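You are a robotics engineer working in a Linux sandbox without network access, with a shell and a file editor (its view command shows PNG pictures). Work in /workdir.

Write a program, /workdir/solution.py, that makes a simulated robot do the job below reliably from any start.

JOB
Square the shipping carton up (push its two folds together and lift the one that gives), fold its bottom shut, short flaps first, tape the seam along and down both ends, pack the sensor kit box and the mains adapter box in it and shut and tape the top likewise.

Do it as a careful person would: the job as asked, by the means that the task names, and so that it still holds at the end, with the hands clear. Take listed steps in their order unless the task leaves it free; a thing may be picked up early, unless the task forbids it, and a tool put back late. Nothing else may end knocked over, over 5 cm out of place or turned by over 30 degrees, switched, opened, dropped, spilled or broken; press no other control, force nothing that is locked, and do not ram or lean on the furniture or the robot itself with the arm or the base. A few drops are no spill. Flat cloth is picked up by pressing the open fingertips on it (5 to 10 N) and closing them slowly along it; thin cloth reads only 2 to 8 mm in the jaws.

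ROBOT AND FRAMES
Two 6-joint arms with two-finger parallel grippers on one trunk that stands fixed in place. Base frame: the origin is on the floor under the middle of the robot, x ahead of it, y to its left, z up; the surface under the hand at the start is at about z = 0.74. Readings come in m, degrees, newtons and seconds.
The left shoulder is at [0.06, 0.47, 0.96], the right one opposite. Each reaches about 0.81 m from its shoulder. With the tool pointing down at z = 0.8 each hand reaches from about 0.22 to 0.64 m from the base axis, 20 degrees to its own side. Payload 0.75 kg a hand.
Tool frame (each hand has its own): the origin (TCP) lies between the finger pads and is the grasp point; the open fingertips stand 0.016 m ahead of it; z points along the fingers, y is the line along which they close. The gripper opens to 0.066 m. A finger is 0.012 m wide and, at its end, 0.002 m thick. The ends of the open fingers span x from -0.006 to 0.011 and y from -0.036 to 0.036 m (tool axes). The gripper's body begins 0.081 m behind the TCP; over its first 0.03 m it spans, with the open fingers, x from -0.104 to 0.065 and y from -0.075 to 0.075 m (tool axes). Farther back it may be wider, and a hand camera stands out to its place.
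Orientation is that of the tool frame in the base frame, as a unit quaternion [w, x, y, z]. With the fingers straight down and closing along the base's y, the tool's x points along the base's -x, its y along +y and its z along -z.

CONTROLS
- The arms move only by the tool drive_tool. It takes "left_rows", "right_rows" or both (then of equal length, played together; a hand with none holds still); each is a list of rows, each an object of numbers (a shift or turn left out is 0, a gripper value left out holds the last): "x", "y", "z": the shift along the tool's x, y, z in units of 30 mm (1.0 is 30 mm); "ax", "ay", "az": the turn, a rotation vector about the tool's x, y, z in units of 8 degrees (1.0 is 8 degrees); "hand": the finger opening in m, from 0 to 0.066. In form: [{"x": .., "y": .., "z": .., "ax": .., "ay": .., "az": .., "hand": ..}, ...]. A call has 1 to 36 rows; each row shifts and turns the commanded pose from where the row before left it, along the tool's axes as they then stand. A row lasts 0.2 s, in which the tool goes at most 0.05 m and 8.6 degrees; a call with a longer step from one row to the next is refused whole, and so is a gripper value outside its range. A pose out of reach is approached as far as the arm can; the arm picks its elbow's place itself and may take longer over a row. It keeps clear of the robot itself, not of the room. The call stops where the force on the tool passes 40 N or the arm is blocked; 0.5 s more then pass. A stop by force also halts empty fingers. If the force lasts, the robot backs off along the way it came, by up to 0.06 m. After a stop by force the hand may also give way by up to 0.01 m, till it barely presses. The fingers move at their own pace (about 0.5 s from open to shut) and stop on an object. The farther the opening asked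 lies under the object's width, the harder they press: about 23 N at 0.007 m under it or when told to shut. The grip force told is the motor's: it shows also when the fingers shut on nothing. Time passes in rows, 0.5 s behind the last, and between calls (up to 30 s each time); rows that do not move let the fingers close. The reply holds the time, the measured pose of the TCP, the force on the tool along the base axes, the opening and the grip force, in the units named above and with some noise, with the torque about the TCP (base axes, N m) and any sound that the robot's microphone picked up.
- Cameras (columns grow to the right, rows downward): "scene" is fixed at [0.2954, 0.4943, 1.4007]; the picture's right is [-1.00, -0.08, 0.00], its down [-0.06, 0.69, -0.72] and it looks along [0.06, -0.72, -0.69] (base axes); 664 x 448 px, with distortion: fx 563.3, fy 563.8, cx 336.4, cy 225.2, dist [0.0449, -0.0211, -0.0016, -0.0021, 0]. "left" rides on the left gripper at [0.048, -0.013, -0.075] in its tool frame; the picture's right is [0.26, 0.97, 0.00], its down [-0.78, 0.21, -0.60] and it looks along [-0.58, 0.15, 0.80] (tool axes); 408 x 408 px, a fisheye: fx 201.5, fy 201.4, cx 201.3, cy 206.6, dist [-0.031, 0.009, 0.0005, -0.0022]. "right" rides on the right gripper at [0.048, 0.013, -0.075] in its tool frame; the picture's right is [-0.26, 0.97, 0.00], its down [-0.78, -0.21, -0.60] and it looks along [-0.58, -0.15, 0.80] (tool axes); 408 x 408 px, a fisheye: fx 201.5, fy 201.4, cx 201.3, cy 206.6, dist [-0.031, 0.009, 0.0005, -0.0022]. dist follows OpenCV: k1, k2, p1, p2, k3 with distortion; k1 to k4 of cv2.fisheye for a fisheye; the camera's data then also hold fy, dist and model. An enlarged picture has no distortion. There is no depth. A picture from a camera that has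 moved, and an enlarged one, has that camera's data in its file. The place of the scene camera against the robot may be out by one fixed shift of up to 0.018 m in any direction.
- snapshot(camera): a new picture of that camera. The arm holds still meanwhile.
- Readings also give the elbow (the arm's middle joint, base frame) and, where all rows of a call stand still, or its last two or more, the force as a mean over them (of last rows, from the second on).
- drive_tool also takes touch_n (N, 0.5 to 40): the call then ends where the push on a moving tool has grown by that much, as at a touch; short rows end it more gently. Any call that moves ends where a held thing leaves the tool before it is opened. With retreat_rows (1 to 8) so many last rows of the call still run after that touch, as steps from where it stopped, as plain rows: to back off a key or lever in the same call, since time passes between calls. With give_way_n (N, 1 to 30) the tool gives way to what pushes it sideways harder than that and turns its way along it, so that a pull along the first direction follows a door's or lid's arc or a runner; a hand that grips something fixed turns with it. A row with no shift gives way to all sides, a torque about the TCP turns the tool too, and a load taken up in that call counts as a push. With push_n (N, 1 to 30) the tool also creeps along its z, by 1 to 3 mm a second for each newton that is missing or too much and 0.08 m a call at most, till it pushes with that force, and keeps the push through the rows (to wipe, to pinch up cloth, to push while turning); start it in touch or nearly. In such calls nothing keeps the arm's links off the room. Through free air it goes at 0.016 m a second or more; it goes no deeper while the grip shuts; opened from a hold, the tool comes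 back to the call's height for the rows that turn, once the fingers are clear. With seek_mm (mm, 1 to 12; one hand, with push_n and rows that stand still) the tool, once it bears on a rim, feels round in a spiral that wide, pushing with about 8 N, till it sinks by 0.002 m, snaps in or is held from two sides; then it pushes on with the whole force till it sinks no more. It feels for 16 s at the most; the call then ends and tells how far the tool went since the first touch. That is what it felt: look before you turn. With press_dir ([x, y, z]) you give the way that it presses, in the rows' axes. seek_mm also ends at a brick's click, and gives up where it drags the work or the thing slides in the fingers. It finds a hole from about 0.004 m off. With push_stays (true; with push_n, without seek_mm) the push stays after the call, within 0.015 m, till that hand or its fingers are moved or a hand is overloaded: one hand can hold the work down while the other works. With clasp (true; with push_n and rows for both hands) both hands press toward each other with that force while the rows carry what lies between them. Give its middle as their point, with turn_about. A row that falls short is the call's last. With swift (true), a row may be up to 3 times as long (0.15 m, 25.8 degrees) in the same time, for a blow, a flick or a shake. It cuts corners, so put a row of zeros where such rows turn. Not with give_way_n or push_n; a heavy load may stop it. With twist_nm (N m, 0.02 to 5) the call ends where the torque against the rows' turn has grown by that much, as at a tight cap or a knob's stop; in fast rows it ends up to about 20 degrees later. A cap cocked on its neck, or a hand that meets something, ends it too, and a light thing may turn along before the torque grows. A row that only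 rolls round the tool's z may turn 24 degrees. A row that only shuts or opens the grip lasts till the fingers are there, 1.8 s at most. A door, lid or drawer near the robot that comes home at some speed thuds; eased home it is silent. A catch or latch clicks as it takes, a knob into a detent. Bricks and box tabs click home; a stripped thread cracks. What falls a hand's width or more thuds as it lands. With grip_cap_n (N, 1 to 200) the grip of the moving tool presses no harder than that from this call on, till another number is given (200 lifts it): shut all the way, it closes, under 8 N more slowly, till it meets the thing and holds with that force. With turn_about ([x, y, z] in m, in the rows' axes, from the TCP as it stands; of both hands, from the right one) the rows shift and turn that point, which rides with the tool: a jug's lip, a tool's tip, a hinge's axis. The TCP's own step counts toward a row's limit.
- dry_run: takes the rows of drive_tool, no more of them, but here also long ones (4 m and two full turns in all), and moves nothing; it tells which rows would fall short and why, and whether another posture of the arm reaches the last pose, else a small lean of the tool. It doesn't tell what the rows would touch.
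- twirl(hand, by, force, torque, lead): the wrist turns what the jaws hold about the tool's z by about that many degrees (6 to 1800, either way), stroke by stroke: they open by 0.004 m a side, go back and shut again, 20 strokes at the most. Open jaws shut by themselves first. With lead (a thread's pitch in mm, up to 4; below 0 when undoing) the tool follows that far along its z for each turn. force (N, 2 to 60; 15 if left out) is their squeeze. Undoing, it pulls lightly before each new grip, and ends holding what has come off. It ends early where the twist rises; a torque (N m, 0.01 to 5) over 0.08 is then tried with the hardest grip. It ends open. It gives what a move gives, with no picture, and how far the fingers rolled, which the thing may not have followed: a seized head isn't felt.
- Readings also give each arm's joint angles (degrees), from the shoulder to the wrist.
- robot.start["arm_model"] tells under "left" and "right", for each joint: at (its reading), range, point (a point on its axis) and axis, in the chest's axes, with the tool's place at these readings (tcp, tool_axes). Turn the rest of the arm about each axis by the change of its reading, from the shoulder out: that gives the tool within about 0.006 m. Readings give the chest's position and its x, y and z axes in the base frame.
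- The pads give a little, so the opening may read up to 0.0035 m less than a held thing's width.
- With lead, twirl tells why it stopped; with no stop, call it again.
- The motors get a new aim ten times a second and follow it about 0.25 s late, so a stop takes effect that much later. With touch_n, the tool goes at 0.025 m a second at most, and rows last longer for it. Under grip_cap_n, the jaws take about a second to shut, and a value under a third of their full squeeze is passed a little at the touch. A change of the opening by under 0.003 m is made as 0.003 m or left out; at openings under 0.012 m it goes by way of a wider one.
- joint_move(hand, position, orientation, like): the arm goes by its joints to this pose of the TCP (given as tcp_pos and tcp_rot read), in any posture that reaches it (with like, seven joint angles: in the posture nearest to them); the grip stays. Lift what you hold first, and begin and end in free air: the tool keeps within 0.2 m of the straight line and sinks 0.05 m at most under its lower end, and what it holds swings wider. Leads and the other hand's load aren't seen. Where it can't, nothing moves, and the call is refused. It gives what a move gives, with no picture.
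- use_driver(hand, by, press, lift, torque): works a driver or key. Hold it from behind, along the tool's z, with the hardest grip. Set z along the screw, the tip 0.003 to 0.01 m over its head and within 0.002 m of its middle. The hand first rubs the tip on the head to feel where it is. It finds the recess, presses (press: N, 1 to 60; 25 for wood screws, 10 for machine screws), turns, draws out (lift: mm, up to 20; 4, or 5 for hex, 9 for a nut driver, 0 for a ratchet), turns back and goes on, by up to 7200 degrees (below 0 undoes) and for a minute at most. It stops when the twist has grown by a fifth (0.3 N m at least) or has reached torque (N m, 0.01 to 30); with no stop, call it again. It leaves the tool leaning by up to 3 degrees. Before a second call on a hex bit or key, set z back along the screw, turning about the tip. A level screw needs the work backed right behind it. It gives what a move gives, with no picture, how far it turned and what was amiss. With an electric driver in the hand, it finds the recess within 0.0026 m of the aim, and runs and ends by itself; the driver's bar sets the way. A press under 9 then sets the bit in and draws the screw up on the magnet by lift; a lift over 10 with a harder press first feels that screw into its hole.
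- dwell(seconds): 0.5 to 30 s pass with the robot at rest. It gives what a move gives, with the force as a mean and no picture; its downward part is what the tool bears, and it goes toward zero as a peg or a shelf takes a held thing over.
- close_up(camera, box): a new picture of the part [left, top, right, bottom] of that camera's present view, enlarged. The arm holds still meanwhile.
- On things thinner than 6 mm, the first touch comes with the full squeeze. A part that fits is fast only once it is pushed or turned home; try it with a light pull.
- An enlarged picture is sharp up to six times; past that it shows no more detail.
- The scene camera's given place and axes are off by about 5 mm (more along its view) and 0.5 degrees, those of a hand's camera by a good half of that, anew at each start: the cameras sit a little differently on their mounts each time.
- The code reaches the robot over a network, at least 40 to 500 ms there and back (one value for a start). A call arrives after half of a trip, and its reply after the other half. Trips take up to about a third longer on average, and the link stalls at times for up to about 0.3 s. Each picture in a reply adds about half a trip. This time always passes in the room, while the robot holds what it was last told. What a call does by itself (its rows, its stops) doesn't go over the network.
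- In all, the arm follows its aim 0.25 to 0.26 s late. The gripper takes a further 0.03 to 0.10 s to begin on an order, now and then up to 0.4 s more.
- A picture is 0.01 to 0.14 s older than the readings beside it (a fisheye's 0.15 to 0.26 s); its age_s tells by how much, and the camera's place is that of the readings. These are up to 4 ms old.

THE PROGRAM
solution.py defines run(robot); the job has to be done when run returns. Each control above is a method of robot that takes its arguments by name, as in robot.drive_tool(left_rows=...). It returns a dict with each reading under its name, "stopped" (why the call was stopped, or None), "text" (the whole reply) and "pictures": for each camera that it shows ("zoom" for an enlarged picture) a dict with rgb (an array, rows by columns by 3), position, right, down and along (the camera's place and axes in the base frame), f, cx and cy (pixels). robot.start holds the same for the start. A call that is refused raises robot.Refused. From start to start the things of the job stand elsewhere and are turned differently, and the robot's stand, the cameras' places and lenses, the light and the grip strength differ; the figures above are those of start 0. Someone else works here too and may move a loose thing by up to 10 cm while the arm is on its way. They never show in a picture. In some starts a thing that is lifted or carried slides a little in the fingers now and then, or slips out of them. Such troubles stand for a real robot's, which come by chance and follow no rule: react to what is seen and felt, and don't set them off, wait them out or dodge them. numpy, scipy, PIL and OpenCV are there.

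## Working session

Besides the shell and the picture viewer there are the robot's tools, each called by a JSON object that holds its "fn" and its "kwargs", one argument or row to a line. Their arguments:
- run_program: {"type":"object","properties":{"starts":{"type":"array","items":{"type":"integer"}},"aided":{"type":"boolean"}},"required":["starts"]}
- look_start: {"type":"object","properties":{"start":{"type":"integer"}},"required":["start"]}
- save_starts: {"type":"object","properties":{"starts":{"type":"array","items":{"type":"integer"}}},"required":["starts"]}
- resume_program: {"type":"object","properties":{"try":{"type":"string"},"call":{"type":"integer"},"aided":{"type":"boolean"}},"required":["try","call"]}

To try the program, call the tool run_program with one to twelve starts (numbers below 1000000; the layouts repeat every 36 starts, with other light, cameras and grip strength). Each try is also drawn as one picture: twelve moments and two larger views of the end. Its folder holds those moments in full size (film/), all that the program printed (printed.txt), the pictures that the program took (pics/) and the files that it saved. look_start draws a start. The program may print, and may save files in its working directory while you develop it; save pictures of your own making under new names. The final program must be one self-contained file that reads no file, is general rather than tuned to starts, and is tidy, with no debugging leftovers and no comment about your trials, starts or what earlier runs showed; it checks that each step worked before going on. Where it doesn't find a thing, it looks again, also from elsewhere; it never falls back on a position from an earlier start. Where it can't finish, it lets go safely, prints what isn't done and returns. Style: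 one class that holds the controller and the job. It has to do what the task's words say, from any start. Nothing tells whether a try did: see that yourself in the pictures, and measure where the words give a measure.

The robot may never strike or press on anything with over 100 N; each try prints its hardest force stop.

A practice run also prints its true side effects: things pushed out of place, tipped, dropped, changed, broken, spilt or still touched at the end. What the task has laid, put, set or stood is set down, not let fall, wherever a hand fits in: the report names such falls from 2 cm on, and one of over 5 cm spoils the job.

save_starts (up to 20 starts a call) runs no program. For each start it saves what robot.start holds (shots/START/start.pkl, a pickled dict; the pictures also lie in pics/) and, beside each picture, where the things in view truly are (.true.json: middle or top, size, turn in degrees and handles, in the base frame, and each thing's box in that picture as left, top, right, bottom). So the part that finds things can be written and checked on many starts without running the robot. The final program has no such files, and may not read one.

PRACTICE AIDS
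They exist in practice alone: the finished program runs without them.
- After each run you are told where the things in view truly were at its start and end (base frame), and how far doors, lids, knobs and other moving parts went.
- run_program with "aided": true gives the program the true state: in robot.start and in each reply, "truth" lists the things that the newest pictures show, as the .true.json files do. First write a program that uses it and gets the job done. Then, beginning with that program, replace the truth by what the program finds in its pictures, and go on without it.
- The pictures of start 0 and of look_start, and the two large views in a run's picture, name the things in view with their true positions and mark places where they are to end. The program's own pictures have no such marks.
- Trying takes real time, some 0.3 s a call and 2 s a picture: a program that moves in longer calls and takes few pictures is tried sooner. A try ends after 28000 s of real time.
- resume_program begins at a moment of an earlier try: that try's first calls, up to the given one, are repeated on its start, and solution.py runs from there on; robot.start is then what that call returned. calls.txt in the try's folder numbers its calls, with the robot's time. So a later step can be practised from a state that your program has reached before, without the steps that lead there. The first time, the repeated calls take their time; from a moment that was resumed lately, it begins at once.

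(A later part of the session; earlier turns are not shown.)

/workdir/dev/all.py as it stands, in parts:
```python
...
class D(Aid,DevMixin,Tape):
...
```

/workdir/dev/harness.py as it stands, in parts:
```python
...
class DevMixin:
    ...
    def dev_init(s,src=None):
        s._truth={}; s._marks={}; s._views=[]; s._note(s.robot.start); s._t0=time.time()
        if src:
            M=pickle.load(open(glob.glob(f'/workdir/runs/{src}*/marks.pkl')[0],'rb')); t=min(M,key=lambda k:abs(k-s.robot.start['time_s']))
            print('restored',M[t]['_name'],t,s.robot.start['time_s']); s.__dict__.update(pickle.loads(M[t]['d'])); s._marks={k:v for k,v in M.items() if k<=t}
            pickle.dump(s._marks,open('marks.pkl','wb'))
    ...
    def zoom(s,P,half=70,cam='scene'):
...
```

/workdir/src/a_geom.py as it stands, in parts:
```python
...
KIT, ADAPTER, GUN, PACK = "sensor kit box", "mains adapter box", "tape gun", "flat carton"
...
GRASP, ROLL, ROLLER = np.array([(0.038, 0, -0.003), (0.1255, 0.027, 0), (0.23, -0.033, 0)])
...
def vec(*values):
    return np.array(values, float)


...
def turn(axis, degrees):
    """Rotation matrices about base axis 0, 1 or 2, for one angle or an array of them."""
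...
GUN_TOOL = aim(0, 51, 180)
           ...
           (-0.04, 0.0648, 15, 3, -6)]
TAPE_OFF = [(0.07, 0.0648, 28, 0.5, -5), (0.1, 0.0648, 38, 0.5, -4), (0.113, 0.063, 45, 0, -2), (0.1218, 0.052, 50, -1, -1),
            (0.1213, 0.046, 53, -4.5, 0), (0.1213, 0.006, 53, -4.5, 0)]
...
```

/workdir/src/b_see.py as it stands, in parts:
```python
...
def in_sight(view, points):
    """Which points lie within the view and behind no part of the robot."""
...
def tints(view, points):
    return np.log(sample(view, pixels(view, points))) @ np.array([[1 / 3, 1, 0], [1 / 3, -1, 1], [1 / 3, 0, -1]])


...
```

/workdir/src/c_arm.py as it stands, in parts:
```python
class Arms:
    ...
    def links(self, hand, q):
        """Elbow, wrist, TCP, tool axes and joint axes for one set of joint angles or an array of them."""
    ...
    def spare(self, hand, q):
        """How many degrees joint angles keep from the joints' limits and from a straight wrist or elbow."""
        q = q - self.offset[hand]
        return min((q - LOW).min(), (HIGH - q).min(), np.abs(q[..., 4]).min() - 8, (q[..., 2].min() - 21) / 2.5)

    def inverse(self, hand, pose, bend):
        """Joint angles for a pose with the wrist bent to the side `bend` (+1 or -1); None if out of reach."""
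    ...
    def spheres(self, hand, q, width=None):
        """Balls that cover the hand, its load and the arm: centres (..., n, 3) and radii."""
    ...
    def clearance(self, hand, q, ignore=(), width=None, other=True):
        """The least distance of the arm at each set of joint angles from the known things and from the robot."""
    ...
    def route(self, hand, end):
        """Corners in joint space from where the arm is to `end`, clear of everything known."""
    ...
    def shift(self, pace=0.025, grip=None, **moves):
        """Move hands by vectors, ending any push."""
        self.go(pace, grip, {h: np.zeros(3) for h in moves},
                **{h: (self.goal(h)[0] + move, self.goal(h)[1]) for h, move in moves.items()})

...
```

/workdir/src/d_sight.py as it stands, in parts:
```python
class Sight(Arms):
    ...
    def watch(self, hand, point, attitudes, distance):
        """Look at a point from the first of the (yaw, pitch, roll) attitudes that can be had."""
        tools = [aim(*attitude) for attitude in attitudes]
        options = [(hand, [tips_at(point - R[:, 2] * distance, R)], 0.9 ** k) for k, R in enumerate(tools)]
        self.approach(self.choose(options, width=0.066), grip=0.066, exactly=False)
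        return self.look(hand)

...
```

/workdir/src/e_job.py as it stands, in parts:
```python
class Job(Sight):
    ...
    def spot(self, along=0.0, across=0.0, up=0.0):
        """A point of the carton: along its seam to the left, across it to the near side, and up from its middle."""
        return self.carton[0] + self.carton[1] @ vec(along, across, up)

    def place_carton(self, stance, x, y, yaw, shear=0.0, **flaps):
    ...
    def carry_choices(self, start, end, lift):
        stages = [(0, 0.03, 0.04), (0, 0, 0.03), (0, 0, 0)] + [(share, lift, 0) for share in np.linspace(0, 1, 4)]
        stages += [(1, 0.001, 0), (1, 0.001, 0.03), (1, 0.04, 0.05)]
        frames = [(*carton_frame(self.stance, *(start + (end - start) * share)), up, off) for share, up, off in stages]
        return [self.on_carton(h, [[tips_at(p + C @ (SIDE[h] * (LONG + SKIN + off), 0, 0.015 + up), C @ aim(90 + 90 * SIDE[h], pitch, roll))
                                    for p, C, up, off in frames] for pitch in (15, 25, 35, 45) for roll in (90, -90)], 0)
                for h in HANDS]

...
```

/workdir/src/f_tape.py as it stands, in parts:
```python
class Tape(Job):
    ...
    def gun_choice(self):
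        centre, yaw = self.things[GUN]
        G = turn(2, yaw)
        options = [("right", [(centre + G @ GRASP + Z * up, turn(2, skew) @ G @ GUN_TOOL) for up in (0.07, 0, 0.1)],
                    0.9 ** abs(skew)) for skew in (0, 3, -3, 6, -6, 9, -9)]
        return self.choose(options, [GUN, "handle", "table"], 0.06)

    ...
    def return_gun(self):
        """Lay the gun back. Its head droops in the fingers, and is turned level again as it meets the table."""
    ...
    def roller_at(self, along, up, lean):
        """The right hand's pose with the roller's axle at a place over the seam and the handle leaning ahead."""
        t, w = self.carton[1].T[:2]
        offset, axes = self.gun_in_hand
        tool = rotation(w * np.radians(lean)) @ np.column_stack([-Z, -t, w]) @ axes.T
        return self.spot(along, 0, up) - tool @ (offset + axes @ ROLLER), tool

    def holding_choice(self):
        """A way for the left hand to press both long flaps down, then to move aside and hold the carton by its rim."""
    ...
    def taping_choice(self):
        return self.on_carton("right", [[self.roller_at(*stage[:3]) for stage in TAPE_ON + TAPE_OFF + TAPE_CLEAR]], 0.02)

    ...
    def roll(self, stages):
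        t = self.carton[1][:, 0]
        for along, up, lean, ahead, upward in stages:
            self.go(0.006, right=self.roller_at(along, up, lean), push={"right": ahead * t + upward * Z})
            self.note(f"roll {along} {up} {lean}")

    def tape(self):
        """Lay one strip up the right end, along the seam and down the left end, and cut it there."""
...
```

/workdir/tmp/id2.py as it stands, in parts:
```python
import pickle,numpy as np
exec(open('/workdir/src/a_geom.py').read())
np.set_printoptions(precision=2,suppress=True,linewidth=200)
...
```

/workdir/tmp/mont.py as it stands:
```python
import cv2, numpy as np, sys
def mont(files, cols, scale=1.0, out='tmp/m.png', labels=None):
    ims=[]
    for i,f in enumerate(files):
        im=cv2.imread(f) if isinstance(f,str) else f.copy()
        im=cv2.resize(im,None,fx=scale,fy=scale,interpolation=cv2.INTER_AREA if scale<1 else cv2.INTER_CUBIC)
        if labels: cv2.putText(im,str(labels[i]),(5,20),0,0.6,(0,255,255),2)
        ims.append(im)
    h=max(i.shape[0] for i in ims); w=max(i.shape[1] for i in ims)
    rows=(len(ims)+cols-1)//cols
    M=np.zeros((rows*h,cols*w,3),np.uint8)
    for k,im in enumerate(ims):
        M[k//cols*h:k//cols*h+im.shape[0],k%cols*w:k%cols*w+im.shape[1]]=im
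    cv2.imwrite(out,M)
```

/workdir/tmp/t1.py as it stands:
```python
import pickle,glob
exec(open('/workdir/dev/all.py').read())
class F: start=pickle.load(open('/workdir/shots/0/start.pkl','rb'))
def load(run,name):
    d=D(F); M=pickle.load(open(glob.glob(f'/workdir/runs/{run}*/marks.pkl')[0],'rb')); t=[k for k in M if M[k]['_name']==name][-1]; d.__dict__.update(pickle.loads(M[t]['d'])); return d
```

{"fn": "resume_program", "kwargs": {
  "try": "083_start9",
  "call": 553,
  "aided": true
}}

```text
start 9: the program crashed; ended at 1121 s after 48 calls; force stops 0; side effects: pk carton front top is still touched; pk gun is still touched; picture: runs/084_start9/film.png
truly, at the start (base frame, m): sensor kit box middle [0.631, 0.087, 0.76], turned 86.0 degrees; shipping carton inside top [0.406, -0.058, 0.818], turned -90.0 degrees; mains adapter box middle [0.5, 0.184, 0.76], turned 149.0 degrees; shipping carton back bottom flap middle [0.36, -0.208, 0.751], turned to 0.0 degrees (shut 90.0, open 0.0); shipping carton left bottom flap middle [0.366, -0.028, 0.748], turned to 0.0 degrees (shut 90.0, open 0.0); shipping carton front bottom flap middle [0.361, -0.058, 0.742], turned to 0.0 degrees (shut 90.0, open 0.0); blue patch lead middle [0.363, 0.322, 0.743]; shipping carton right bottom flap middle [0.364, -0.238, 0.744], turned to -0.0 degrees (shut 90.0, open 0.0); shipping carton back wall middle [0.449, -0.209, 0.751], turned to 178.0 degrees (shut 90.0, open 0.0); shipping carton left wall middle [0.45, -0.029, 0.748], turned to 2.0 degrees (shut 90.0, open 0.0); blue patch plug middle [0.472, 0.298, 0.746], turned -90.0 degrees; shipping carton right wall middle [0.449, -0.239, 0.744], turned to 2.0 degrees (shut 90.0, open 0.0);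 blue patch plug middle [0.472, 0.346, 0.746], turned -90.0 degrees; shipping carton left top flap middle [0.535, -0.029, 0.748], turned to 0.0 degrees (shut 90.0, open 0.0); shipping carton back top flap middle [0.538, -0.209, 0.751], turned to 0.0 degrees (shut 90.0, open 0.0); shipping carton front top flap middle [0.539, -0.059, 0.742], turned to 0.0 degrees (shut 90.0, open 0.0)
truly, at the end (base frame, m): shipping carton middle [0.461, -0.103, 0.792], turned -58.0 degrees; shipping carton left top flap middle [0.362, -0.087, 0.836], turned to 94.6 degrees (shut 90.0, open 0.0); shipping carton front top flap middle [0.429, -0.123, 0.843], turned to 90.3 degrees (shut 90.0, open 0.0); red tape gun middle [0.291, 0.019, 0.956], turned -61.0 degrees; shipping carton left wall middle [0.341, -0.055, 0.792], turned to 87.5 degrees (shut 90.0, open 0.0); shipping carton back top flap middle [0.366, -0.169, 0.843], turned to 90.2 degrees (shut 90.0, open 0.0); shipping carton right top flap middle [0.432, -0.205, 0.839], turned to 90.0 degrees (shut 90.0, open 0.0); shipping carton back wall middle [0.334, -0.189, 0.792], turned to 92.5 degrees (shut 90.0, open 0.0); shipping carton right wall middle [0.454, -0.237, 0.792], turned to 87.5 degrees (shut 90.0, open 0.0); blue patch lead middle [0.363, 0.322, 0.743]; blue patch plug middle [0.472, 0.298, 0.746], turned -90.0 degrees; carton leaflet middle [0.808, -0.044, 0.873], turned -84.0 degrees; blue patch plug middle [0.472, 0.346, 0.746], turned -90.0 degrees; black patch lead middle [0.363, 0.426, 0.743]
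truly, parts that move: shipping carton back bottom flap turns from 90 (shut) to 0 (open) degrees: 0 at the start, 0 to 0 on the way, 0 at the end; shipping carton left bottom flap turns from 90 (shut) to 0 (open) degrees: 0 at the start, 0 to 90.7 on the way, 90.7 at the end; shipping carton front bottom flap turns from 90 (shut) to 0 (open) degrees: 0 at the start, 0 to 0 on the way, 0 at the end; shipping carton right bottom flap turns from 90 (shut) to 0 (open) degrees: -0 at the start, -0 to -0 on the way, -0 at the end; shipping carton back wall turns from 90 (shut) to 0 (open) degrees: 178 at the start, 92.5 to 178 on the way, 92.5 at the end; shipping carton left wall turns from 90 (shut) to 0 (open) degrees: 2 at the start, 2 to 87.5 on the way, 87.5 at the end; shipping carton right wall turns from 90 (shut) to 0 (open) degrees: 2 at the start, 2 to 87.5 on the way, 87.5 at the end; shipping carton left top flap turns from 90 (shut) to 0 (open) degrees: 0 at the start, 0 to 94.8 on the way, 94.6 at the end
restored carried3 1029.1 1029.6
   recheck tape gun [  0.4397  -0.4071 -12.884 ] 0.86
   tape g err [ 2. -1.] 0.1
   in hand [ 0.0165 -0.0123  2.496  -0.5435  0.7725  0.3319] 0.84
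[574] roll -0.135 0.002 -20 true [-136.   -0.    4.] read [-136.    0.    2.] F [-4. -6. -7.] carton [-2. -1. -0.] 0
[576] roll -0.1213 0.002 -20 true [-123.    2.    5.] read [-121.    0.    4.] F [-7. -6. -5.] carton [-2. -1. -0.] 0
  !![577] heard: snap, rip, rip
[578] roll -0.1213 0.05 -20 true [-121.   -3.   59.] read [-115.   -2.   60.] F [-4. -2. -7.] carton [-2. -1. -0.] 0
[580] roll -0.1213 0.07 -20 true [-113.   -4.   78.] read [-108.   -2.   80.] F [ 0. -1. -8.] carton [-2. -1. -0.] 0
[582] roll -0.1 0.072 -15 true [-75.   0.  78.] read [-72.   3.  79.] F [-4. -6. -5.] carton [-2. -1. -0.] 0
[584] roll -0.095 0.0648 -10 true [-71.   6.  69.] read [-72.   6.  68.] F [-2. -5.  1.] carton [-2. -1. -0.] 0
[586] roll -0.07 0.0648 0 true [-45.   6.  69.] read [-46.   6.  68.] F [-2. -1.  1.] carton [-2. -1. -0.] 0
[588] roll -0.04 0.0648 15 true [-8.  2. 69.] read [-11.  -0.  68.] F [-3.  4.  4.] carton [-2. -1. -0.] 0
[593] roll 0.07 0.0648 28 true [78.  3. 69.] read [78. -1. 68.] F [-5.  3.  4.] carton [-2. -1. -0.] 0
[595] roll 0.1 0.0648 38 true [107.   2.  68.] read [108.  -0.  66.] F [-6.  4.  3.] carton [-2. -0. -0.] 0
[597] roll 0.113 0.063 45 true [127.  10.  51.] read [124.   8.  51.] F [-7.  5. -5.] carton [-3. -1. -0.] 0
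[599] roll 0.1218 0.052 50 true [127.   9.  43.] read [124.   7.  44.] F [-9.  5. -4.] carton [-3. -1. -0.] 0
[601] roll 0.1213 0.046 53 true [125.  10.  39.] read [114.   6.  44.] F [-4.  5. -4.] carton [-4. -1. -0.] 0
Traceback (most recent call last):
  File "solution.py", line 8, in run
    d.tape()
    ~~~~~~^^
  File "/workdir/src/f_tape.py", line 128, in tape
    self.mark('laid')
    ~~~~~~~~~^^^^^^^^
  File "/workdir/dev/harness.py", line 42, in mark
    s._marks[s.state['time_s']]={'_name':name,'d':pickle.dumps(d)}
                                                  ~~~~~~~~~~~~^^^
AttributeError: Can't get local object 'run.<locals>.<lambda>'
```

```bash
cd /workdir && ls runs/084_start9/pics | grep png | tr '\n' ' '; python3 - <<'E'
exec(open('tmp/mont.py').read())
import glob
fs=sorted(glob.glob('runs/084_start9/pics/*_scene.png'))
fs=[fs[i] for i in (1,2,3,6,8,-1)]
mont([cv2.imread(f)[150:400,200:480] for f in fs],3,1.8,labels=[f[-13:-10] for f in fs])
E
grep -l snap runs/*/printed.txt; grep -h -B1 -A1 snap runs/0[0-6]*/printed.txt | cut -c1-200 | head -30
```

```text
625_right.png 636_right.png 642_right.png 647_scene.png 649_scene.png 651_scene.png 653_scene.png 655_scene.png 657_scene.png 659_scene.png 661_scene.png 666_scene.png 668_scene.png 670_scene.png 672_scene.png 674_scene.png runs/044_start9/printed.txt
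runs/049_start9/printed.txt
runs/050_start9/printed.txt
runs/062_start9/printed.txt
runs/076_start9/printed.txt
runs/077_start9/printed.txt
runs/083_start9/printed.txt
runs/084_start9/printed.txt
== MARK down call 177 t=326.1
  !![178] heard: snap
0.1205 0.0 42 (-3, 0)   roller true [120.   7.  -9.] read [120.   9. -13.] drot [-0.1  0.6 -0.2] yaw -55.0 tilt 88 F [12. -6. -6.] w 0.0219
--
0.15 -0.01 36 (0, 0)   roller true [86. -1. 63.] read [134. -11.  20.] drot [ 0.7 -3.6 18.6] yaw -58.0 tilt 74 F [-7.  3. 11.] w 0.0289
  !![182] heard: snap
0.18 0.04 36 (0, 0)   roller true [199.  28.  30.] read [189.   9.  32.] drot [ 1.  -5.3 -3.6] yaw -65.0 tilt 86 F [-10.   7.  -6.] w 0.0226
--
== MARK off call 184 t=337.7
  !![187] heard: snap
== MARK taped call 192 t=361.9
--
  File "solution.py", line 15, in run
    d.go(0.007,push={'left':F*u-3*Z,'right':-F*u},left=L[2],right=R[3]); d.call('snapshot',camera='scene')
    ~~~~^^^^^^^^^^^^^^^^^^^^^^^^^^^^^^^^^^^^^^^^^^^^^^^^^^^^^^^^^^^^^^^
```

View /workdir/tmp/m.png

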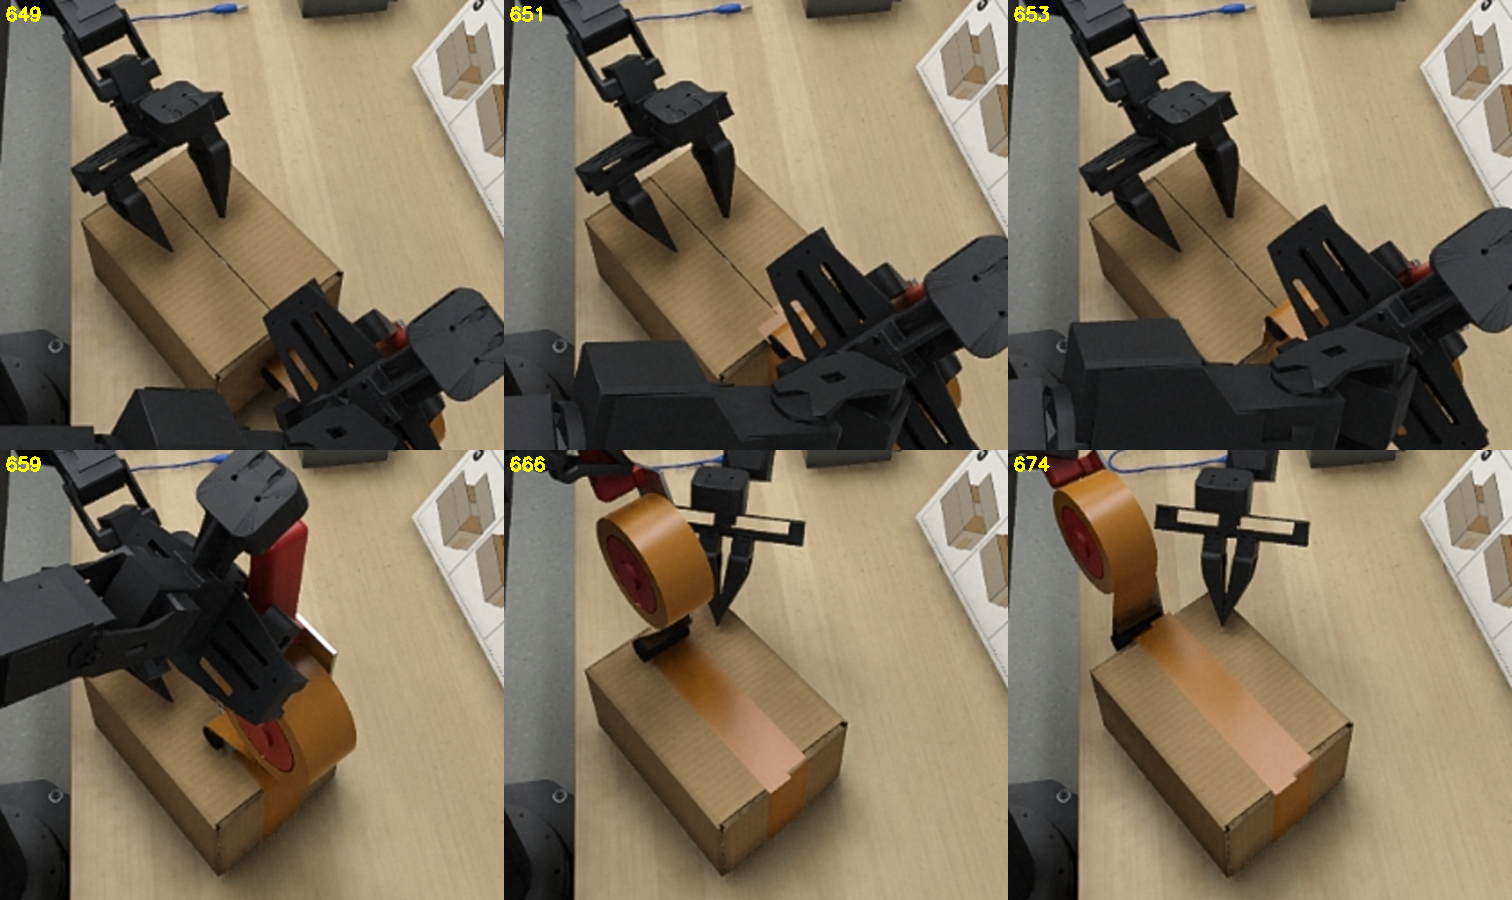

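```bash
cd /workdir && cat > solution.py <<'E'
exec(open('/workdir/dev/all.py').read())
D.cut=lambda s:None
TAPE_OFF=TAPE_OFF[:5]
def run(robot):
    d=D(robot); d.dev_init('083'); d.verbose=('roll 0.12',)
    d.tape()
    print('----')
    for up,lean in ((0.036,53),(0.026,53),(0.016,53),(0.006,53),(0.005,48),(0.005,44)):
        d.roll([(0.1213,up,lean,-4.5,0)]); print(repr(d.heard[-30:])); d.heard=''
        d.zoom(d.spot(0.11,0,0.03),40,'right')
    d.roll(TAPE_CLEAR); d.shift(0.015,left=Z*0.05); d.return_gun()
    d.watch('left',d.spot(0.1,0,0.02),[(-70,35),(-70,30)],0.06); d.zoom(d.spot(0.11,0,0.02),100,'left')
E
```

```text
(no output)
```

{"fn": "resume_program", "kwargs": {
  "try": "083_start9",
  "call": 553,
  "aided": true
}}

```text
start 9: the program ran to its end; ended at 1173 s after 78 calls; force stops 0; side effects: none; picture: runs/085_start9/film.png
truly, at the start (base frame, m): sensor kit box middle [0.631, 0.087, 0.76], turned 86.0 degrees; shipping carton inside top [0.406, -0.058, 0.818], turned -90.0 degrees; mains adapter box middle [0.5, 0.184, 0.76], turned 149.0 degrees; shipping carton back bottom flap middle [0.36, -0.208, 0.751], turned to 0.0 degrees (shut 90.0, open 0.0); shipping carton left bottom flap middle [0.366, -0.028, 0.748], turned to 0.0 degrees (shut 90.0, open 0.0); shipping carton front bottom flap middle [0.361, -0.058, 0.742], turned to 0.0 degrees (shut 90.0, open 0.0); blue patch lead middle [0.363, 0.322, 0.743]; shipping carton right bottom flap middle [0.364, -0.238, 0.744], turned to -0.0 degrees (shut 90.0, open 0.0); shipping carton back wall middle [0.449, -0.209, 0.751], turned to 178.0 degrees (shut 90.0, open 0.0); shipping carton left wall middle [0.45, -0.029, 0.748], turned to 2.0 degrees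 (shut 90.0, open 0.0); blue patch plug middle [0.472, 0.298, 0.746], turned -90.0 degrees; shipping carton right wall middle [0.449, -0.239, 0.744], turned to 2.0 degrees (shut 90.0, open 0.0); blue patch plug middle [0.472, 0.346, 0.746], turned -90.0 degrees; shipping carton left top flap middle [0.535, -0.029, 0.748], turned to 0.0 degrees (shut 90.0, open 0.0); shipping carton back top flap middle [0.538, -0.209, 0.751], turned to 0.0 degrees (shut 90.0, open 0.0); shipping carton front top flap middle [0.539, -0.059, 0.742], turned to 0.0 degrees (shut 90.0, open 0.0)
truly, at the end (base frame, m): shipping carton middle [0.461, -0.101, 0.792], turned -57.0 degrees; red tape gun middle [0.543, -0.408, 0.769], turned -12.0 degrees; shipping carton right wall middle [0.455, -0.235, 0.792], turned to 87.5 degrees (shut 90.0, open 0.0); shipping carton front top flap middle [0.429, -0.122, 0.843], turned to 90.3 degrees (shut 90.0, open 0.0); shipping carton left top flap middle [0.362, -0.086, 0.836], turned to 94.6 degrees (shut 90.0, open 0.0); shipping carton right top flap middle [0.434, -0.204, 0.839], turned to 90.0 degrees (shut 90.0, open 0.0); shipping carton back top flap middle [0.367, -0.168, 0.843], turned to 90.0 degrees (shut 90.0, open 0.0); shipping carton left wall middle [0.34, -0.055, 0.792], turned to 87.5 degrees (shut 90.0, open 0.0); shipping carton back wall middle [0.335, -0.189, 0.792], turned to 92.5 degrees (shut 90.0, open 0.0); fuse pack middle [0.319, -0.622, 0.757], turned 178.0 degrees; kit case middle [0.528, -0.728, 0.753], turned -180.0 degrees; reject bin middle [0.825, -0.57, 0.79], turned -93.0 degrees; strap tester middle [0.318, -0.755, 0.757], turned -87.0 degrees; blue patch plug middle [0.472, 0.298, 0.746], turned -90.0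 degrees; carton leaflet middle [0.808, -0.044, 0.873], turned -84.0 degrees; blue patch lead middle [0.363, 0.322, 0.743]
truly, parts that move: shipping carton back bottom flap turns from 90 (shut) to 0 (open) degrees: 0 at the start, 0 to 0 on the way, 0 at the end; shipping carton left bottom flap turns from 90 (shut) to 0 (open) degrees: 0 at the start, 0 to 90.7 on the way, 90.6 at the end; shipping carton front bottom flap turns from 90 (shut) to 0 (open) degrees: 0 at the start, 0 to 90 on the way, 90 at the end; shipping carton right bottom flap turns from 90 (shut) to 0 (open) degrees: -0 at the start, -0 to 89.7 on the way, 89.7 at the end; shipping carton back wall turns from 90 (shut) to 0 (open) degrees: 178 at the start, 92.5 to 178 on the way, 92.5 at the end; shipping carton left wall turns from 90 (shut) to 0 (open) degrees: 2 at the start, 2 to 87.5 on the way, 87.5 at the end; shipping carton right wall turns from 90 (shut) to 0 (open) degrees: 2 at the start, 2 to 87.5 on the way, 87.5 at the end; shipping carton left top flap turns from 90 (shut) to 0 (open) degrees: 0 at the start, 0 to 94.7 on the way, 94.6 at the end
restored carried3 1029.1 1029.6
   recheck tape gun [  0.4395  -0.407  -12.868 ] 0.87
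   tape g err [ 1. -1.] 0.1
   in hand [-0.6116  0.0431  2.3118 -0.3777  4.3508  0.1058] 0.83
  !![577] heard: snap, rip
[590] roll 0.1218 0.052 50 true [128.   7.  43.] read [124.   7.  44.] F [-9.  5. -4.] carton [-3. -1. -0.] 0
[592] roll 0.1213 0.046 53 true [125.   6.  37.] read [114.   7.  43.] F [-4.  6. -4.] carton [-4. -1. -0.] 0
== MARK laid call 592 t=1115.2 real=139
----
[594] roll 0.1213 0.036 53 true [125.   6.  27.] read [114.   6.  34.] F [ 5.  1. -2.] carton [-4. -1. -0.] 0
'rip, rip, rip, rip rip rip rip'
[598] roll 0.1213 0.026 53 true [125.   6.  17.] read [114.   6.  24.] F [ 2.  2. -2.] carton [-4. -1. -0.] 0
''
[602] roll 0.1213 0.016 53 true [126.   6.   8.] read [113.   7.  15.] F [ 5.  0. -2.] carton [-5. -1. -0.] 0
' rip'
[606] roll 0.1213 0.006 53 true [125.   5.  -2.] read [113.   7.   5.] F [ 5.  0. -1.] carton [-5. -1. -0.] 0
''
  !![609] heard: snap, rip
[610] roll 0.1213 0.005 48 true [124.   7.  -7.] read [112.   7.  -2.] F [13. -6. -6.] carton [-5. -1. -0.] 0
' snap, rip'
  !![613] heard: snap
[614] roll 0.1213 0.005 44 true [124.   7.  -6.] read [111.   8.  -1.] F [12. -6. -5.] carton [-5. -0. -0.] 0
' snap'
  !![620] the left upper arm leant on something, up to 11 N
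  !![628] left hand out of reach, approached as far as the arm can: row 10 (row 10: the arm can't take that pose from this posture; short by 0.022 m and 6.0 degrees)
```

```bash
cd /workdir && ls runs/085_start9/pics | grep zoom.png | tr '\n' ' '; python3 - <<'E'
exec(open('tmp/mont.py').read())
import glob
fs=sorted(glob.glob('runs/085_start9/pics/*_zoom.png'))
ims=[cv2.resize(cv2.imread(f),(400,400)) for f in fs]
ims=[np.clip(255*(i/255.)**0.7,0,255).astype('u1') for i in ims]
mont(ims,4,1,labels=[f[-12:-9] for f in fs])
E
```

```text
670_zoom.png 674_zoom.png 678_zoom.png 682_zoom.png 686_zoom.png 690_zoom.png 705_zoom.png 
```

View /workdir/tmp/m.png

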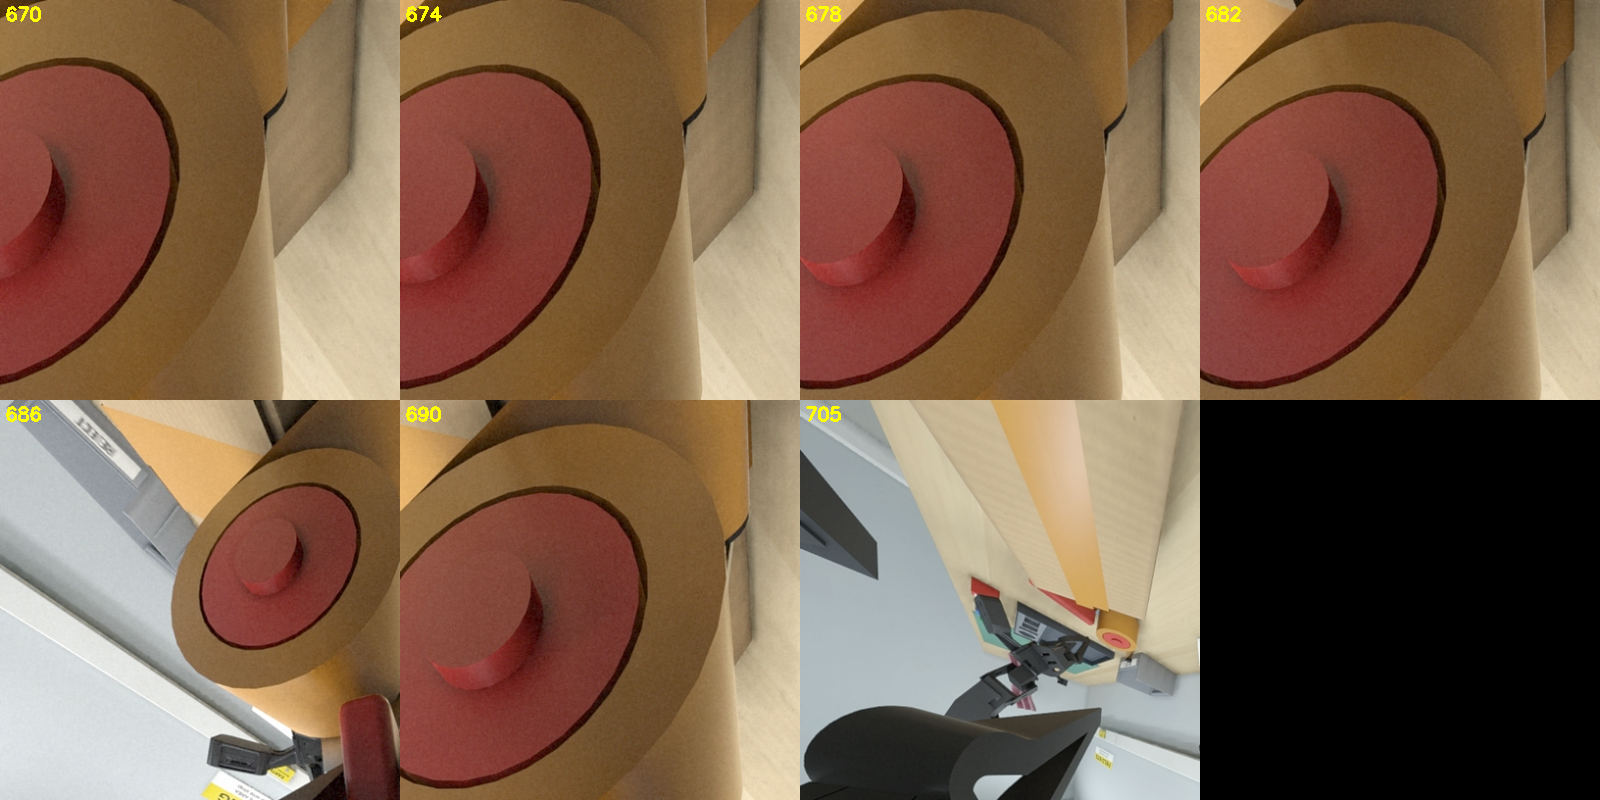

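```bash
cd /workdir && cat > tmp/t2.py <<'E'
exec(open('tmp/t1.py').read())
d=load('083','taped2')
d.opening=lambda h:d._w[h]
print(d.target, d.place, d.edge)
def pair(d,qr,ql):
    a,ra=d.spheres('right',qr,0.02); b,rb=d.spheres('left',ql,0)
    g=np.linalg.norm(a[:,None]-b[None],axis=-1)-ra[:,None]-rb
    i,j=np.unravel_index(g.argmin(),g.shape); return round(g.min(),3),i,j,a[i].round(2),b[j].round(2), g[:,-5:].min().round(3)
print(pair(d,d.target['right'],d.target['left']))
load_=d.load['right']; d.load['right']=np.zeros((0,4)); h,way,bend,sc=d.gun_choice(); d.load['right']=load_
c=d.route('right',d.inverse('right',way[-1],bend)); print(np.round(c))
for a,b in zip(c,c[1:]):
    for q in np.linspace(a,b,7): print(pair(d,q,d.target['left']))
print(d.links('left',d.target['left'])[:2])
for lean in (53,58,62,66):
  for up in (0.046,0.0):
    P=d.roller_at(0.1213,up,lean)
    for bend in (1,-1):
        q=d.inverse('right',P,bend)
        if q is not None: print(lean,up,q.round(),round(d.spare('right',q)),d.clearance('right',q,['carton',*FLAPS],0.02,other=False).round(3),pair(d,q,d.target['left'])[:3])
E
python3 tmp/t2.py
```

```text
{'left': array([ 45.0887,  47.7688,  55.7076,  45.4736,  60.0065, -78.6581]), 'right': array([ 77.1288,  16.8827,  77.3313, -46.5944,  63.8141,  52.3125])} [  0.3944  -0.1433 122.0773] 0.2499999999999999
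(np.float64(-0.004), np.int64(17), np.int64(8), array([ 0.33, -0.03,  1.  ]), array([0.38, 0.02, 0.97]), np.float64(0.194))
[[ 77.  17.  77. -47.  64.  52.]
 [ 64.   6.  83.  27.  37.  90.]
 [ 48.   1. 100.  75.   5. 109.]
 [ 36.   1. 123.  92. -29.  95.]
 [ 16.   9. 129. 108. -18.  94.]]
(np.float64(-0.004), np.int64(17), np.int64(8), array([ 0.33, -0.03,  1.  ]), array([0.38, 0.02, 0.97]), np.float64(0.194))
(np.float64(0.009), np.int64(17), np.int64(8), array([ 0.29, -0.01,  0.98]), array([0.38, 0.02, 0.97]), np.float64(0.193))
(np.float64(0.039), np.int64(17), np.int64(8), array([0.25, 0.01, 0.98]), array([0.38, 0.02, 0.97]), np.float64(0.196))
(np.float64(0.076), np.int64(17), np.int64(8), array([0.22, 0.04, 0.99]), array([0.38, 0.02, 0.97]), np.float64(0.166))
(np.float64(0.094), np.int64(17), np.int64(18), array([0.2 , 0.07, 1.03]), array([0.33, 0.2 , 1.09]), np.float64(0.104))
(np.float64(0.06), np.int64(19), np.int64(21), array([0.14, 0.21, 1.09]), array([0.2 , 0.33, 1.08]), np.float64(0.06))
(np.float64(0.048), np.int64(19), np.int64(20), array([0.16, 0.22, 1.17]), array([0.25, 0.28, 1.12]), np.float64(0.048))
(np.float64(0.048), np.int64(19), np.int64(20), array([0.16, 0.22, 1.17]), array([0.25, 0.28, 1.12]), np.float64(0.048))
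(np.float64(0.046), np.int64(19), np.int64(20), array([0.21, 0.22, 1.21]), array([0.25, 0.28, 1.12]), np.float64(0.046))
(np.float64(0.043), np.int64(17), np.int64(18), array([0.25, 0.12, 1.18]), array([0.33, 0.2 , 1.09]), np.float64(0.074))
(np.float64(0.043), np.int64(17), np.int64(18), array([0.29, 0.11, 1.19]), array([0.33, 0.2 , 1.09]), np.float64(0.097))
(np.float64(0.051), np.int64(17), np.int64(17), array([0.34, 0.09, 1.21]), array([0.37, 0.16, 1.08]), np.float64(0.134))
(np.float64(0.06), np.int64(15), np.int64(12), array([ 0.36, -0.08,  1.12]), array([ 0.42, -0.04,  1.03]), np.float64(0.182))
(np.float64(0.054), np.int64(15), np.int64(12), array([ 0.37, -0.1 ,  1.11]), array([ 0.42, -0.04,  1.03]), np.float64(0.239))
(np.float64(0.054), np.int64(15), np.int64(12), array([ 0.37, -0.1 ,  1.11]), array([ 0.42, -0.04,  1.03]), np.float64(0.239))
(np.float64(0.043), np.int64(16), np.int64(12), array([ 0.41, -0.1 ,  1.11]), array([ 0.42, -0.04,  1.03]), np.float64(0.277))
(np.float64(0.05), np.int64(16), np.int64(12), array([ 0.43, -0.13,  1.08]), array([ 0.42, -0.04,  1.03]), np.float64(0.32))
(np.float64(0.055), np.int64(17), np.int64(12), array([ 0.53, -0.09,  1.11]), array([ 0.42, -0.04,  1.03]), np.float64(0.367))
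(np.float64(0.074), np.int64(17), np.int64(12), array([ 0.55, -0.13,  1.08]), array([ 0.42, -0.04,  1.03]), np.float64(0.415))
(np.float64(0.104), np.int64(8), np.int64(12), array([ 0.39, -0.2 ,  1.05]), array([ 0.42, -0.04,  1.03]), np.float64(0.447))
(np.float64(0.134), np.int64(8), np.int64(12), array([ 0.4 , -0.23,  1.02]), array([ 0.42, -0.04,  1.03]), np.float64(0.481))
(np.float64(0.134), np.int64(8), np.int64(12), array([ 0.4 , -0.23,  1.02]), array([ 0.42, -0.04,  1.03]), np.float64(0.481))
(np.float64(0.154), np.int64(8), np.int64(12), array([ 0.41, -0.25,  1.01]), array([ 0.42, -0.04,  1.03]), np.float64(0.505))
(np.float64(0.176), np.int64(8), np.int64(12), array([ 0.41, -0.27,  0.99]), array([ 0.42, -0.04,  1.03]), np.float64(0.53))
(np.float64(0.199), np.int64(8), np.int64(12), array([ 0.42, -0.29,  0.98]), array([ 0.42, -0.04,  1.03]), np.float64(0.552))
(np.float64(0.222), np.int64(8), np.int64(12), array([ 0.43, -0.31,  0.96]), array([ 0.42, -0.04,  1.03]), np.float64(0.572))
(np.float64(0.24), np.int64(8), np.int64(4), array([ 0.43, -0.33,  0.95]), array([ 0.41, -0.06,  0.9 ]), np.float64(0.592))
(np.float64(0.259), np.int64(8), np.int64(4), array([ 0.43, -0.35,  0.94]), array([ 0.41, -0.06,  0.9 ]), np.float64(0.611))
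(array([0.2451, 0.2843, 1.1175]), array([0.4511, 0.0777, 1.0476]))
53 0.046 [ 88.  49.  52. -67.  88.  40.] 12 0.077 (np.float64(-0.006), np.int64(17), np.int64(8))
53 0.046 [  88.   49.   52.  113.  -88. -140.] 12 0.077 (np.float64(-0.006), np.int64(17), np.int64(8))
53 0.0 [ 88.  51.  55. -67.  85.  46.] 14 0.031 (np.float64(0.018), np.int64(17), np.int64(8))
53 0.0 [  88.   51.   55.  113.  -85. -134.] 14 0.031 (np.float64(0.018), np.int64(17), np.int64(8))
58 0.046 [ 89.  54.  45. -69.  91.  35.] 9 0.076 (np.float64(-0.001), np.int64(17), np.int64(8))
58 0.046 [  89.   54.   45.  111.  -91. -145.] 9 0.076 (np.float64(-0.001), np.int64(17), np.int64(8))
58 0.0 [ 89.  58.  47. -69.  89.  41.] 10 0.031 (np.float64(0.023), np.int64(17), np.int64(8))
58 0.0 [  89.   58.   47.  111.  -89. -139.] 10 0.031 (np.float64(0.023), np.int64(17), np.int64(8))
62 0.046 [ 90.  60.  38. -71.  94.  31.] 7 0.074 (np.float64(0.003), np.int64(17), np.int64(8))
62 0.046 [  90.   60.   38.  109.  -94. -149.] 7 0.074 (np.float64(0.003), np.int64(17), np.int64(8))
62 0.0 [ 90.  63.  40. -71.  92.  37.] 5 0.031 (np.float64(0.028), np.int64(17), np.int64(8))
62 0.0 [  90.   63.   40.  109.  -92. -143.] 5 0.031 (np.float64(0.028), np.int64(17), np.int64(8))
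66 0.046 [ 90.  66.  30. -74.  96.  26.] 2 0.067 (np.float64(0.008), np.int64(17), np.int64(8))
66 0.046 [  90.   66.   30.  106.  -96. -154.] 2 0.067 (np.float64(0.008), np.int64(17), np.int64(8))
```

```bash
cd /workdir && python3 - <<'E'
s=open('src/a_geom.py').read()
a=s.index("TAPE_OFF =")
s=s[:a]+'''TAPE_OFF = [(0.07, 0.0648, 28, 0.5, -5), (0.097, 0.0648, 38, 0, -4), (0.111, 0.065, 46, 0, -2), (0.1218, 0.054, 53, -1, -1),
            (0.1213, 0.047, 58, -4.5, 0), (0.1213, 0.035, 62, -4.5, 0), (0.1213, 0.006, 62, -4.5, 0)]
TAPE_CUT = [(0.1213, 0.006, 52, -4, 0), (0.1213, 0.005, 48, -4, 0), (0.1213, 0.005, 44, -4, 0), (0.1213, 0.004, 39, -3.5, 0),
            (0.1213, 0.003, 35, -3, 0), (0.123, -0.003, 33, -3, 0), (0.127, -0.012, 33, -3, -1), (0.135, -0.022, 33, -2, -2)]
TAPE_CLEAR = [(0.15, 0.01, 42, 0, 0), (0.145, 0.09, 25, 0, 0), (-0.08, 0.11, 0, 0, 0)]
'''
open('src/a_geom.py','w').write(s)
E
cat > tmp/t2.py <<'E'
exec(open('tmp/t1.py').read())
d=load('083','carried3')
sagged = GUN_TOOL.T @ turn(1, 5)
d.gun_in_hand = -sagged @ GRASP, sagged
for k in list(d.solids):
    if k.startswith(('clutter','back')): del d.solids[k]
d.solids.pop(GUN); d.solids.pop('handle')
for x in (0.34,0.365,0.39,0.415,0.44):
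  for y in (-0.12,-0.15,-0.18,-0.21,-0.24):
    row=[]
    for yaw in (111,118,125,132,139):
        d.place_carton('upright',x,y,yaw)
        row.append(f"{d.taping_choice()[3]:4.1f}/{d.holding_choice()[3]:4.1f}/{min(c[3] for c in d.carry_choices(vec(0.39,0,90),d.place,0.01)):4.1f}")
    print(x,y,*row,sep='  ')
E
python3 tmp/t2.py
```

```text
0.34  -0.12   0.0/12.0/12.0   0.0/12.0/12.0   0.0/10.8/ 0.0  12.0/10.8/ 0.0  12.0/10.8/ 0.0
0.34  -0.15   0.0/12.0/12.0   0.0/12.0/12.0  12.0/12.0/ 0.0  12.0/11.8/ 0.0  12.0/10.2/ 0.0
0.34  -0.18   0.0/ 7.8/12.0  11.0/12.0/12.0  12.0/12.0/ 0.0  12.0/10.6/ 0.0  12.0/ 8.0/ 0.0
0.34  -0.21   9.4/ 0.0/12.0  12.0/ 6.9/12.0  12.0/ 7.8/ 0.0  12.0/ 5.9/ 0.0  12.0/ 1.8/ 0.0
0.34  -0.24  12.0/ 0.0/12.0  12.0/ 0.0/12.0  12.0/ 0.0/ 0.0  12.0/ 0.0/ 0.0  12.0/ 0.0/ 0.0
0.365  -0.12   0.0/12.0/12.0   0.0/12.0/12.0   3.0/12.0/12.0  12.0/11.1/ 0.0  12.0/10.8/ 0.0
0.365  -0.15   0.0/ 9.4/12.0   0.0/12.0/12.0  12.0/12.0/12.0  12.0/12.0/ 0.0  12.0/12.0/ 0.0
0.365  -0.18   0.0/ 0.0/12.0  11.2/10.4/12.0  12.0/ 9.7/12.0  12.0/ 8.7/ 0.0  12.0/ 8.4/ 0.0
0.365  -0.21   9.1/ 0.0/12.0  12.0/ 0.0/12.0  12.0/ 5.4/12.0  12.0/ 3.0/ 0.0  12.0/ 0.0/ 0.0
0.365  -0.24  12.0/ 0.0/12.0  12.0/ 0.0/12.0  12.0/ 0.0/12.0  12.0/ 0.0/ 0.0  12.0/ 0.0/ 0.0
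0.39  -0.12   0.0/10.1/12.0   0.0/12.0/12.0   3.6/12.0/12.0  12.0/12.0/12.0  12.0/10.8/ 0.0
0.39  -0.15   0.0/ 0.0/12.0   0.0/11.8/12.0  12.0/12.0/12.0  12.0/12.0/12.0  12.0/11.3/ 0.0
0.39  -0.18   0.0/ 0.0/12.0  11.2/ 4.5/12.0  12.0/ 9.6/12.0  12.0/ 8.7/12.0  12.0/ 6.8/ 0.0
0.39  -0.21   8.5/ 0.0/12.0  12.0/ 0.0/12.0  12.0/ 0.0/12.0  12.0/ 0.0/12.0  12.0/ 0.0/ 0.0
0.39  -0.24  12.0/ 0.0/12.0  12.0/ 0.0/12.0  12.0/ 0.0/12.0  12.0/ 0.0/12.0  12.0/ 0.0/ 0.0
0.415  -0.12   0.0/ 0.0/12.0   0.0/12.0/12.0   3.6/12.0/12.0  12.0/12.0/11.8  12.0/12.0/ 0.0
0.415  -0.15   0.0/ 0.0/12.0   0.0/ 6.0/12.0  12.0/11.2/12.0  12.0/10.3/12.0  12.0/ 8.4/ 0.0
0.415  -0.18   0.0/ 0.0/12.0  10.7/ 0.0/12.0  12.0/ 6.2/12.0  12.0/ 6.3/12.0  12.0/ 3.8/ 4.2
0.415  -0.21   7.4/ 0.0/12.0  12.0/ 0.0/12.0  12.0/ 0.0/12.0  12.0/ 0.0/12.0  12.0/ 0.0/ 6.0
0.415  -0.24  12.0/ 0.0/12.0  12.0/ 0.0/12.0  12.0/ 0.0/12.0  12.0/ 0.0/12.0  12.0/ 0.0/ 7.0
0.44  -0.12   0.0/ 0.0/12.0   0.0/ 6.3/12.0   3.0/12.0/12.0  12.0/12.0/ 0.0  12.0/12.0/ 0.0
0.44  -0.15   0.0/ 0.0/12.0   0.0/ 0.0/12.0  12.0/ 7.5/12.0  12.0/ 9.4/ 4.9  12.0/ 8.6/ 0.0
0.44  -0.18   0.0/ 0.0/12.0  10.0/ 0.0/12.0  12.0/ 0.0/12.0  12.0/ 2.0/ 6.7  12.0/ 0.0/ 0.0
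0.44  -0.21   5.8/ 0.0/12.0  12.0/ 0.0/12.0  12.0/ 0.0/12.0  12.0/ 0.0/ 7.7  12.0/ 0.0/ 0.0
0.44  -0.24  12.0/ 0.0/12.0  12.0/ 0.0/12.0  12.0/ 0.0/12.0  12.0/ 0.0/ 8.0  12.0/ 0.0/ 0.0
```

```bash
cd /workdir && grep -n "roll\|hand" runs/076_start9/printed.txt | cut -c1-150 | head -14; python3 - <<'E'
exec(open('tmp/mont.py').read())
import glob
fs=sorted(glob.glob('runs/083_start9/film/*'))
print(fs[-4:]); 
E
```

```text
10:   in hand [ 1.2118  0.144   3.5099 -0.3635 11.5098 -0.4017] 0.81
11:[279] roll -0.135 0.002 -20 true [-137.   -4.   -1.] read [-135.   -1.    2.] F [-5. -6. -4.] carton [-2.  0.  1.] 0
12:[281] roll -0.1213 0.002 -20 true [-123.    0.    0.] read [-120.    1.    3.] F [-9. -5. -4.] carton [-2.  0.  1.] 0
13:[283] roll -0.1213 0.05 -20 true [-124.   -1.   49.] read [-116.   -1.   54.] F [-4. -0. -8.] carton [-2.  0.  1.] 0
14:[285] roll -0.1213 0.07 -20 true [-117.   -3.   73.] read [-109.   -4.   79.] F [ 0.  0. -8.] carton [-2.  0.  1.] 0
15:[287] roll -0.1 0.072 -15 true [-82.  -1.  72.] read [-73.  -0.  77.] F [-4. -6. -2.] carton [-2.  0.  1.] 0
16:[289] roll -0.095 0.0648 -10 true [-74.   0.  69.] read [-71.   2.  71.] F [-3. -5.  4.] carton [-2.  0.  1.] 0
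17:[291] roll -0.07 0.0648 0 true [-46.   4.  69.] read [-45.   3.  71.] F [-1. -5.  6.] carton [-2.  0.  1.] 0
18:[293] roll -0.04 0.0648 15 true [-14.   1.  69.] read [-12.   0.  71.] F [-2.  0.  5.] carton [-2.  0.  1.] 0
19:[298] roll 0.07 0.0648 28 true [74.  3. 69.] read [76.  1. 69.] F [-5.  4.  4.] carton [-2.  1.  1.] 0
20:[300] roll 0.1 0.0648 38 true [101.   3.  69.] read [106.   1.  67.] F [-6.  5.  3.] carton [-2.  1.  1.] 0
21:[302] roll 0.115 0.061 46 true [125.  11.  51.] read [126.   7.  50.] F [-9.  7. -8.] carton [-2.  1.  1.] 0
22:[304] roll 0.1218 0.048 53 true [125.   6.  39.] read [125.   4.  40.] F [-4.  3. -4.] carton [-2.  1.  1.] 0
23:[306] roll 0.1213 0.044 56 true [125.   7.  30.] read [118.   4.  38.] F [-3.  7. -5.] carton [-2.  1.  1.] 0
['runs/083_start9/film/08_1125s.png', 'runs/083_start9/film/09_1134s.png', 'runs/083_start9/film/10_1155s.png', 'runs/083_start9/film/11_1185s.png']
```

```bash
cd /workdir && cat > tmp/t2.py <<'E'
exec(open('tmp/t1.py').read())
exec(open('tmp/mont.py').read())
ims=[]
for run,mark,ns in (('083','back2',(625,627)),('078','back1',(326,328)),('078','carried2',(347,349)),('083','carried3',(551,553))):
    d=load(run,mark); V=[v for v in pickle.load(open(glob.glob(f'runs/{run}*/views.pkl')[0],'rb')) if v['n'] in ns]
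    for v in V:
        v['colour']=v['colour'].astype('f4')+12; ims.append(np.clip(v['colour'][:,:,::-1]-12,0,255).astype('u1'))
        s=SIDE[v['hand']]
        line=[(a,0.0525) for a in s*np.array([-0.08,-0.04,0,0.04,0.08])]+[(s*0.109,u) for u in (0.04,0.03,0.02,0.01,0,-0.01)]
        P=np.array([[d.spot(a,c,u) for c in (-0.05,-0.042,-0.012,0.012,0.042,0.05)] for a,u in line])
        t=tints(v,P); df=t[:,2:4].mean(1)-t[:,[0,1,4,5]].mean(1)
        print(run,mark,v['hand'],'RG',df[:,1].round(2),'GB',df[:,2].round(2),in_sight(v,P).all(1)*1)
mont(ims,4,0.9)
E
python3 tmp/t2.py
```

```text
083 back2 left RG [0.19 0.19 0.19 0.18 0.18 0.22 0.21 0.21 0.21 0.21 0.2 ] GB [0.52 0.51 0.5  0.47 0.41 0.6  0.58 0.56 0.56 0.55 0.55] [1 1 1 1 1 1 1 1 1 1 1]
083 back2 right RG [ 0.17  0.18  0.19  0.18  0.18  0.12  0.09  0.02 -0.1  -0.14 -0.12] GB [ 0.35  0.41  0.44  0.47  0.53  0.28  0.22  0.07 -0.22 -0.31 -0.29] [1 1 1 1 1 1 1 1 1 1 1]
078 back1 left RG [0.18 0.18 0.18 0.19 0.18 0.23 0.22 0.22 0.22 0.21 0.18] GB [0.46 0.48 0.49 0.48 0.43 0.56 0.56 0.54 0.55 0.54 0.44] [1 1 1 1 1 1 1 1 1 1 1]
078 back1 right RG [ 0.17  0.18  0.17  0.18  0.19 -0.03 -0.07 -0.07 -0.07 -0.03  0.01] GB [ 0.39  0.42  0.47  0.47  0.49 -0.06 -0.18 -0.14 -0.15 -0.08  0.02] [1 1 1 1 1 1 1 1 1 1 1]
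078 carried2 left RG [0.19 0.19 0.19 0.19 0.2  0.16 0.16 0.15 0.16 0.14 0.08] GB [0.48 0.5  0.52 0.54 0.55 0.4  0.4  0.38 0.4  0.34 0.15] [1 1 1 1 1 1 1 1 1 1 1]
078 carried2 right RG [ 0.17  0.18  0.18  0.18  0.19  0.16  0.17  0.11  0.    0.   -0.01] GB [ 0.41  0.44  0.46  0.46  0.46  0.35  0.33  0.17  0.04 -0.01 -0.02] [1 1 1 1 1 1 1 1 1 1 1]
083 carried3 left RG [ 0.01  0.01 -0.44 -0.06 -0.01 -0.   -0.   -0.    0.08  0.2   0.2 ] GB [ 0.02  0.02 -0.2  -0.12 -0.    0.   -0.    0.    0.14  0.54  0.55] [1 1 1 1 1 1 1 1 1 1 1]
083 carried3 right RG [-0.02 -0.02 -0.01 -0.02 -0.   -0.02 -0.    0.   -0.01 -0.02 -0.03] GB [-0.   -0.04 -0.01  0.   -0.01 -0.01  0.01  0.02 -0.01 -0.07 -0.07] [1 1 1 1 1 1 1 1 1 1 1]
```

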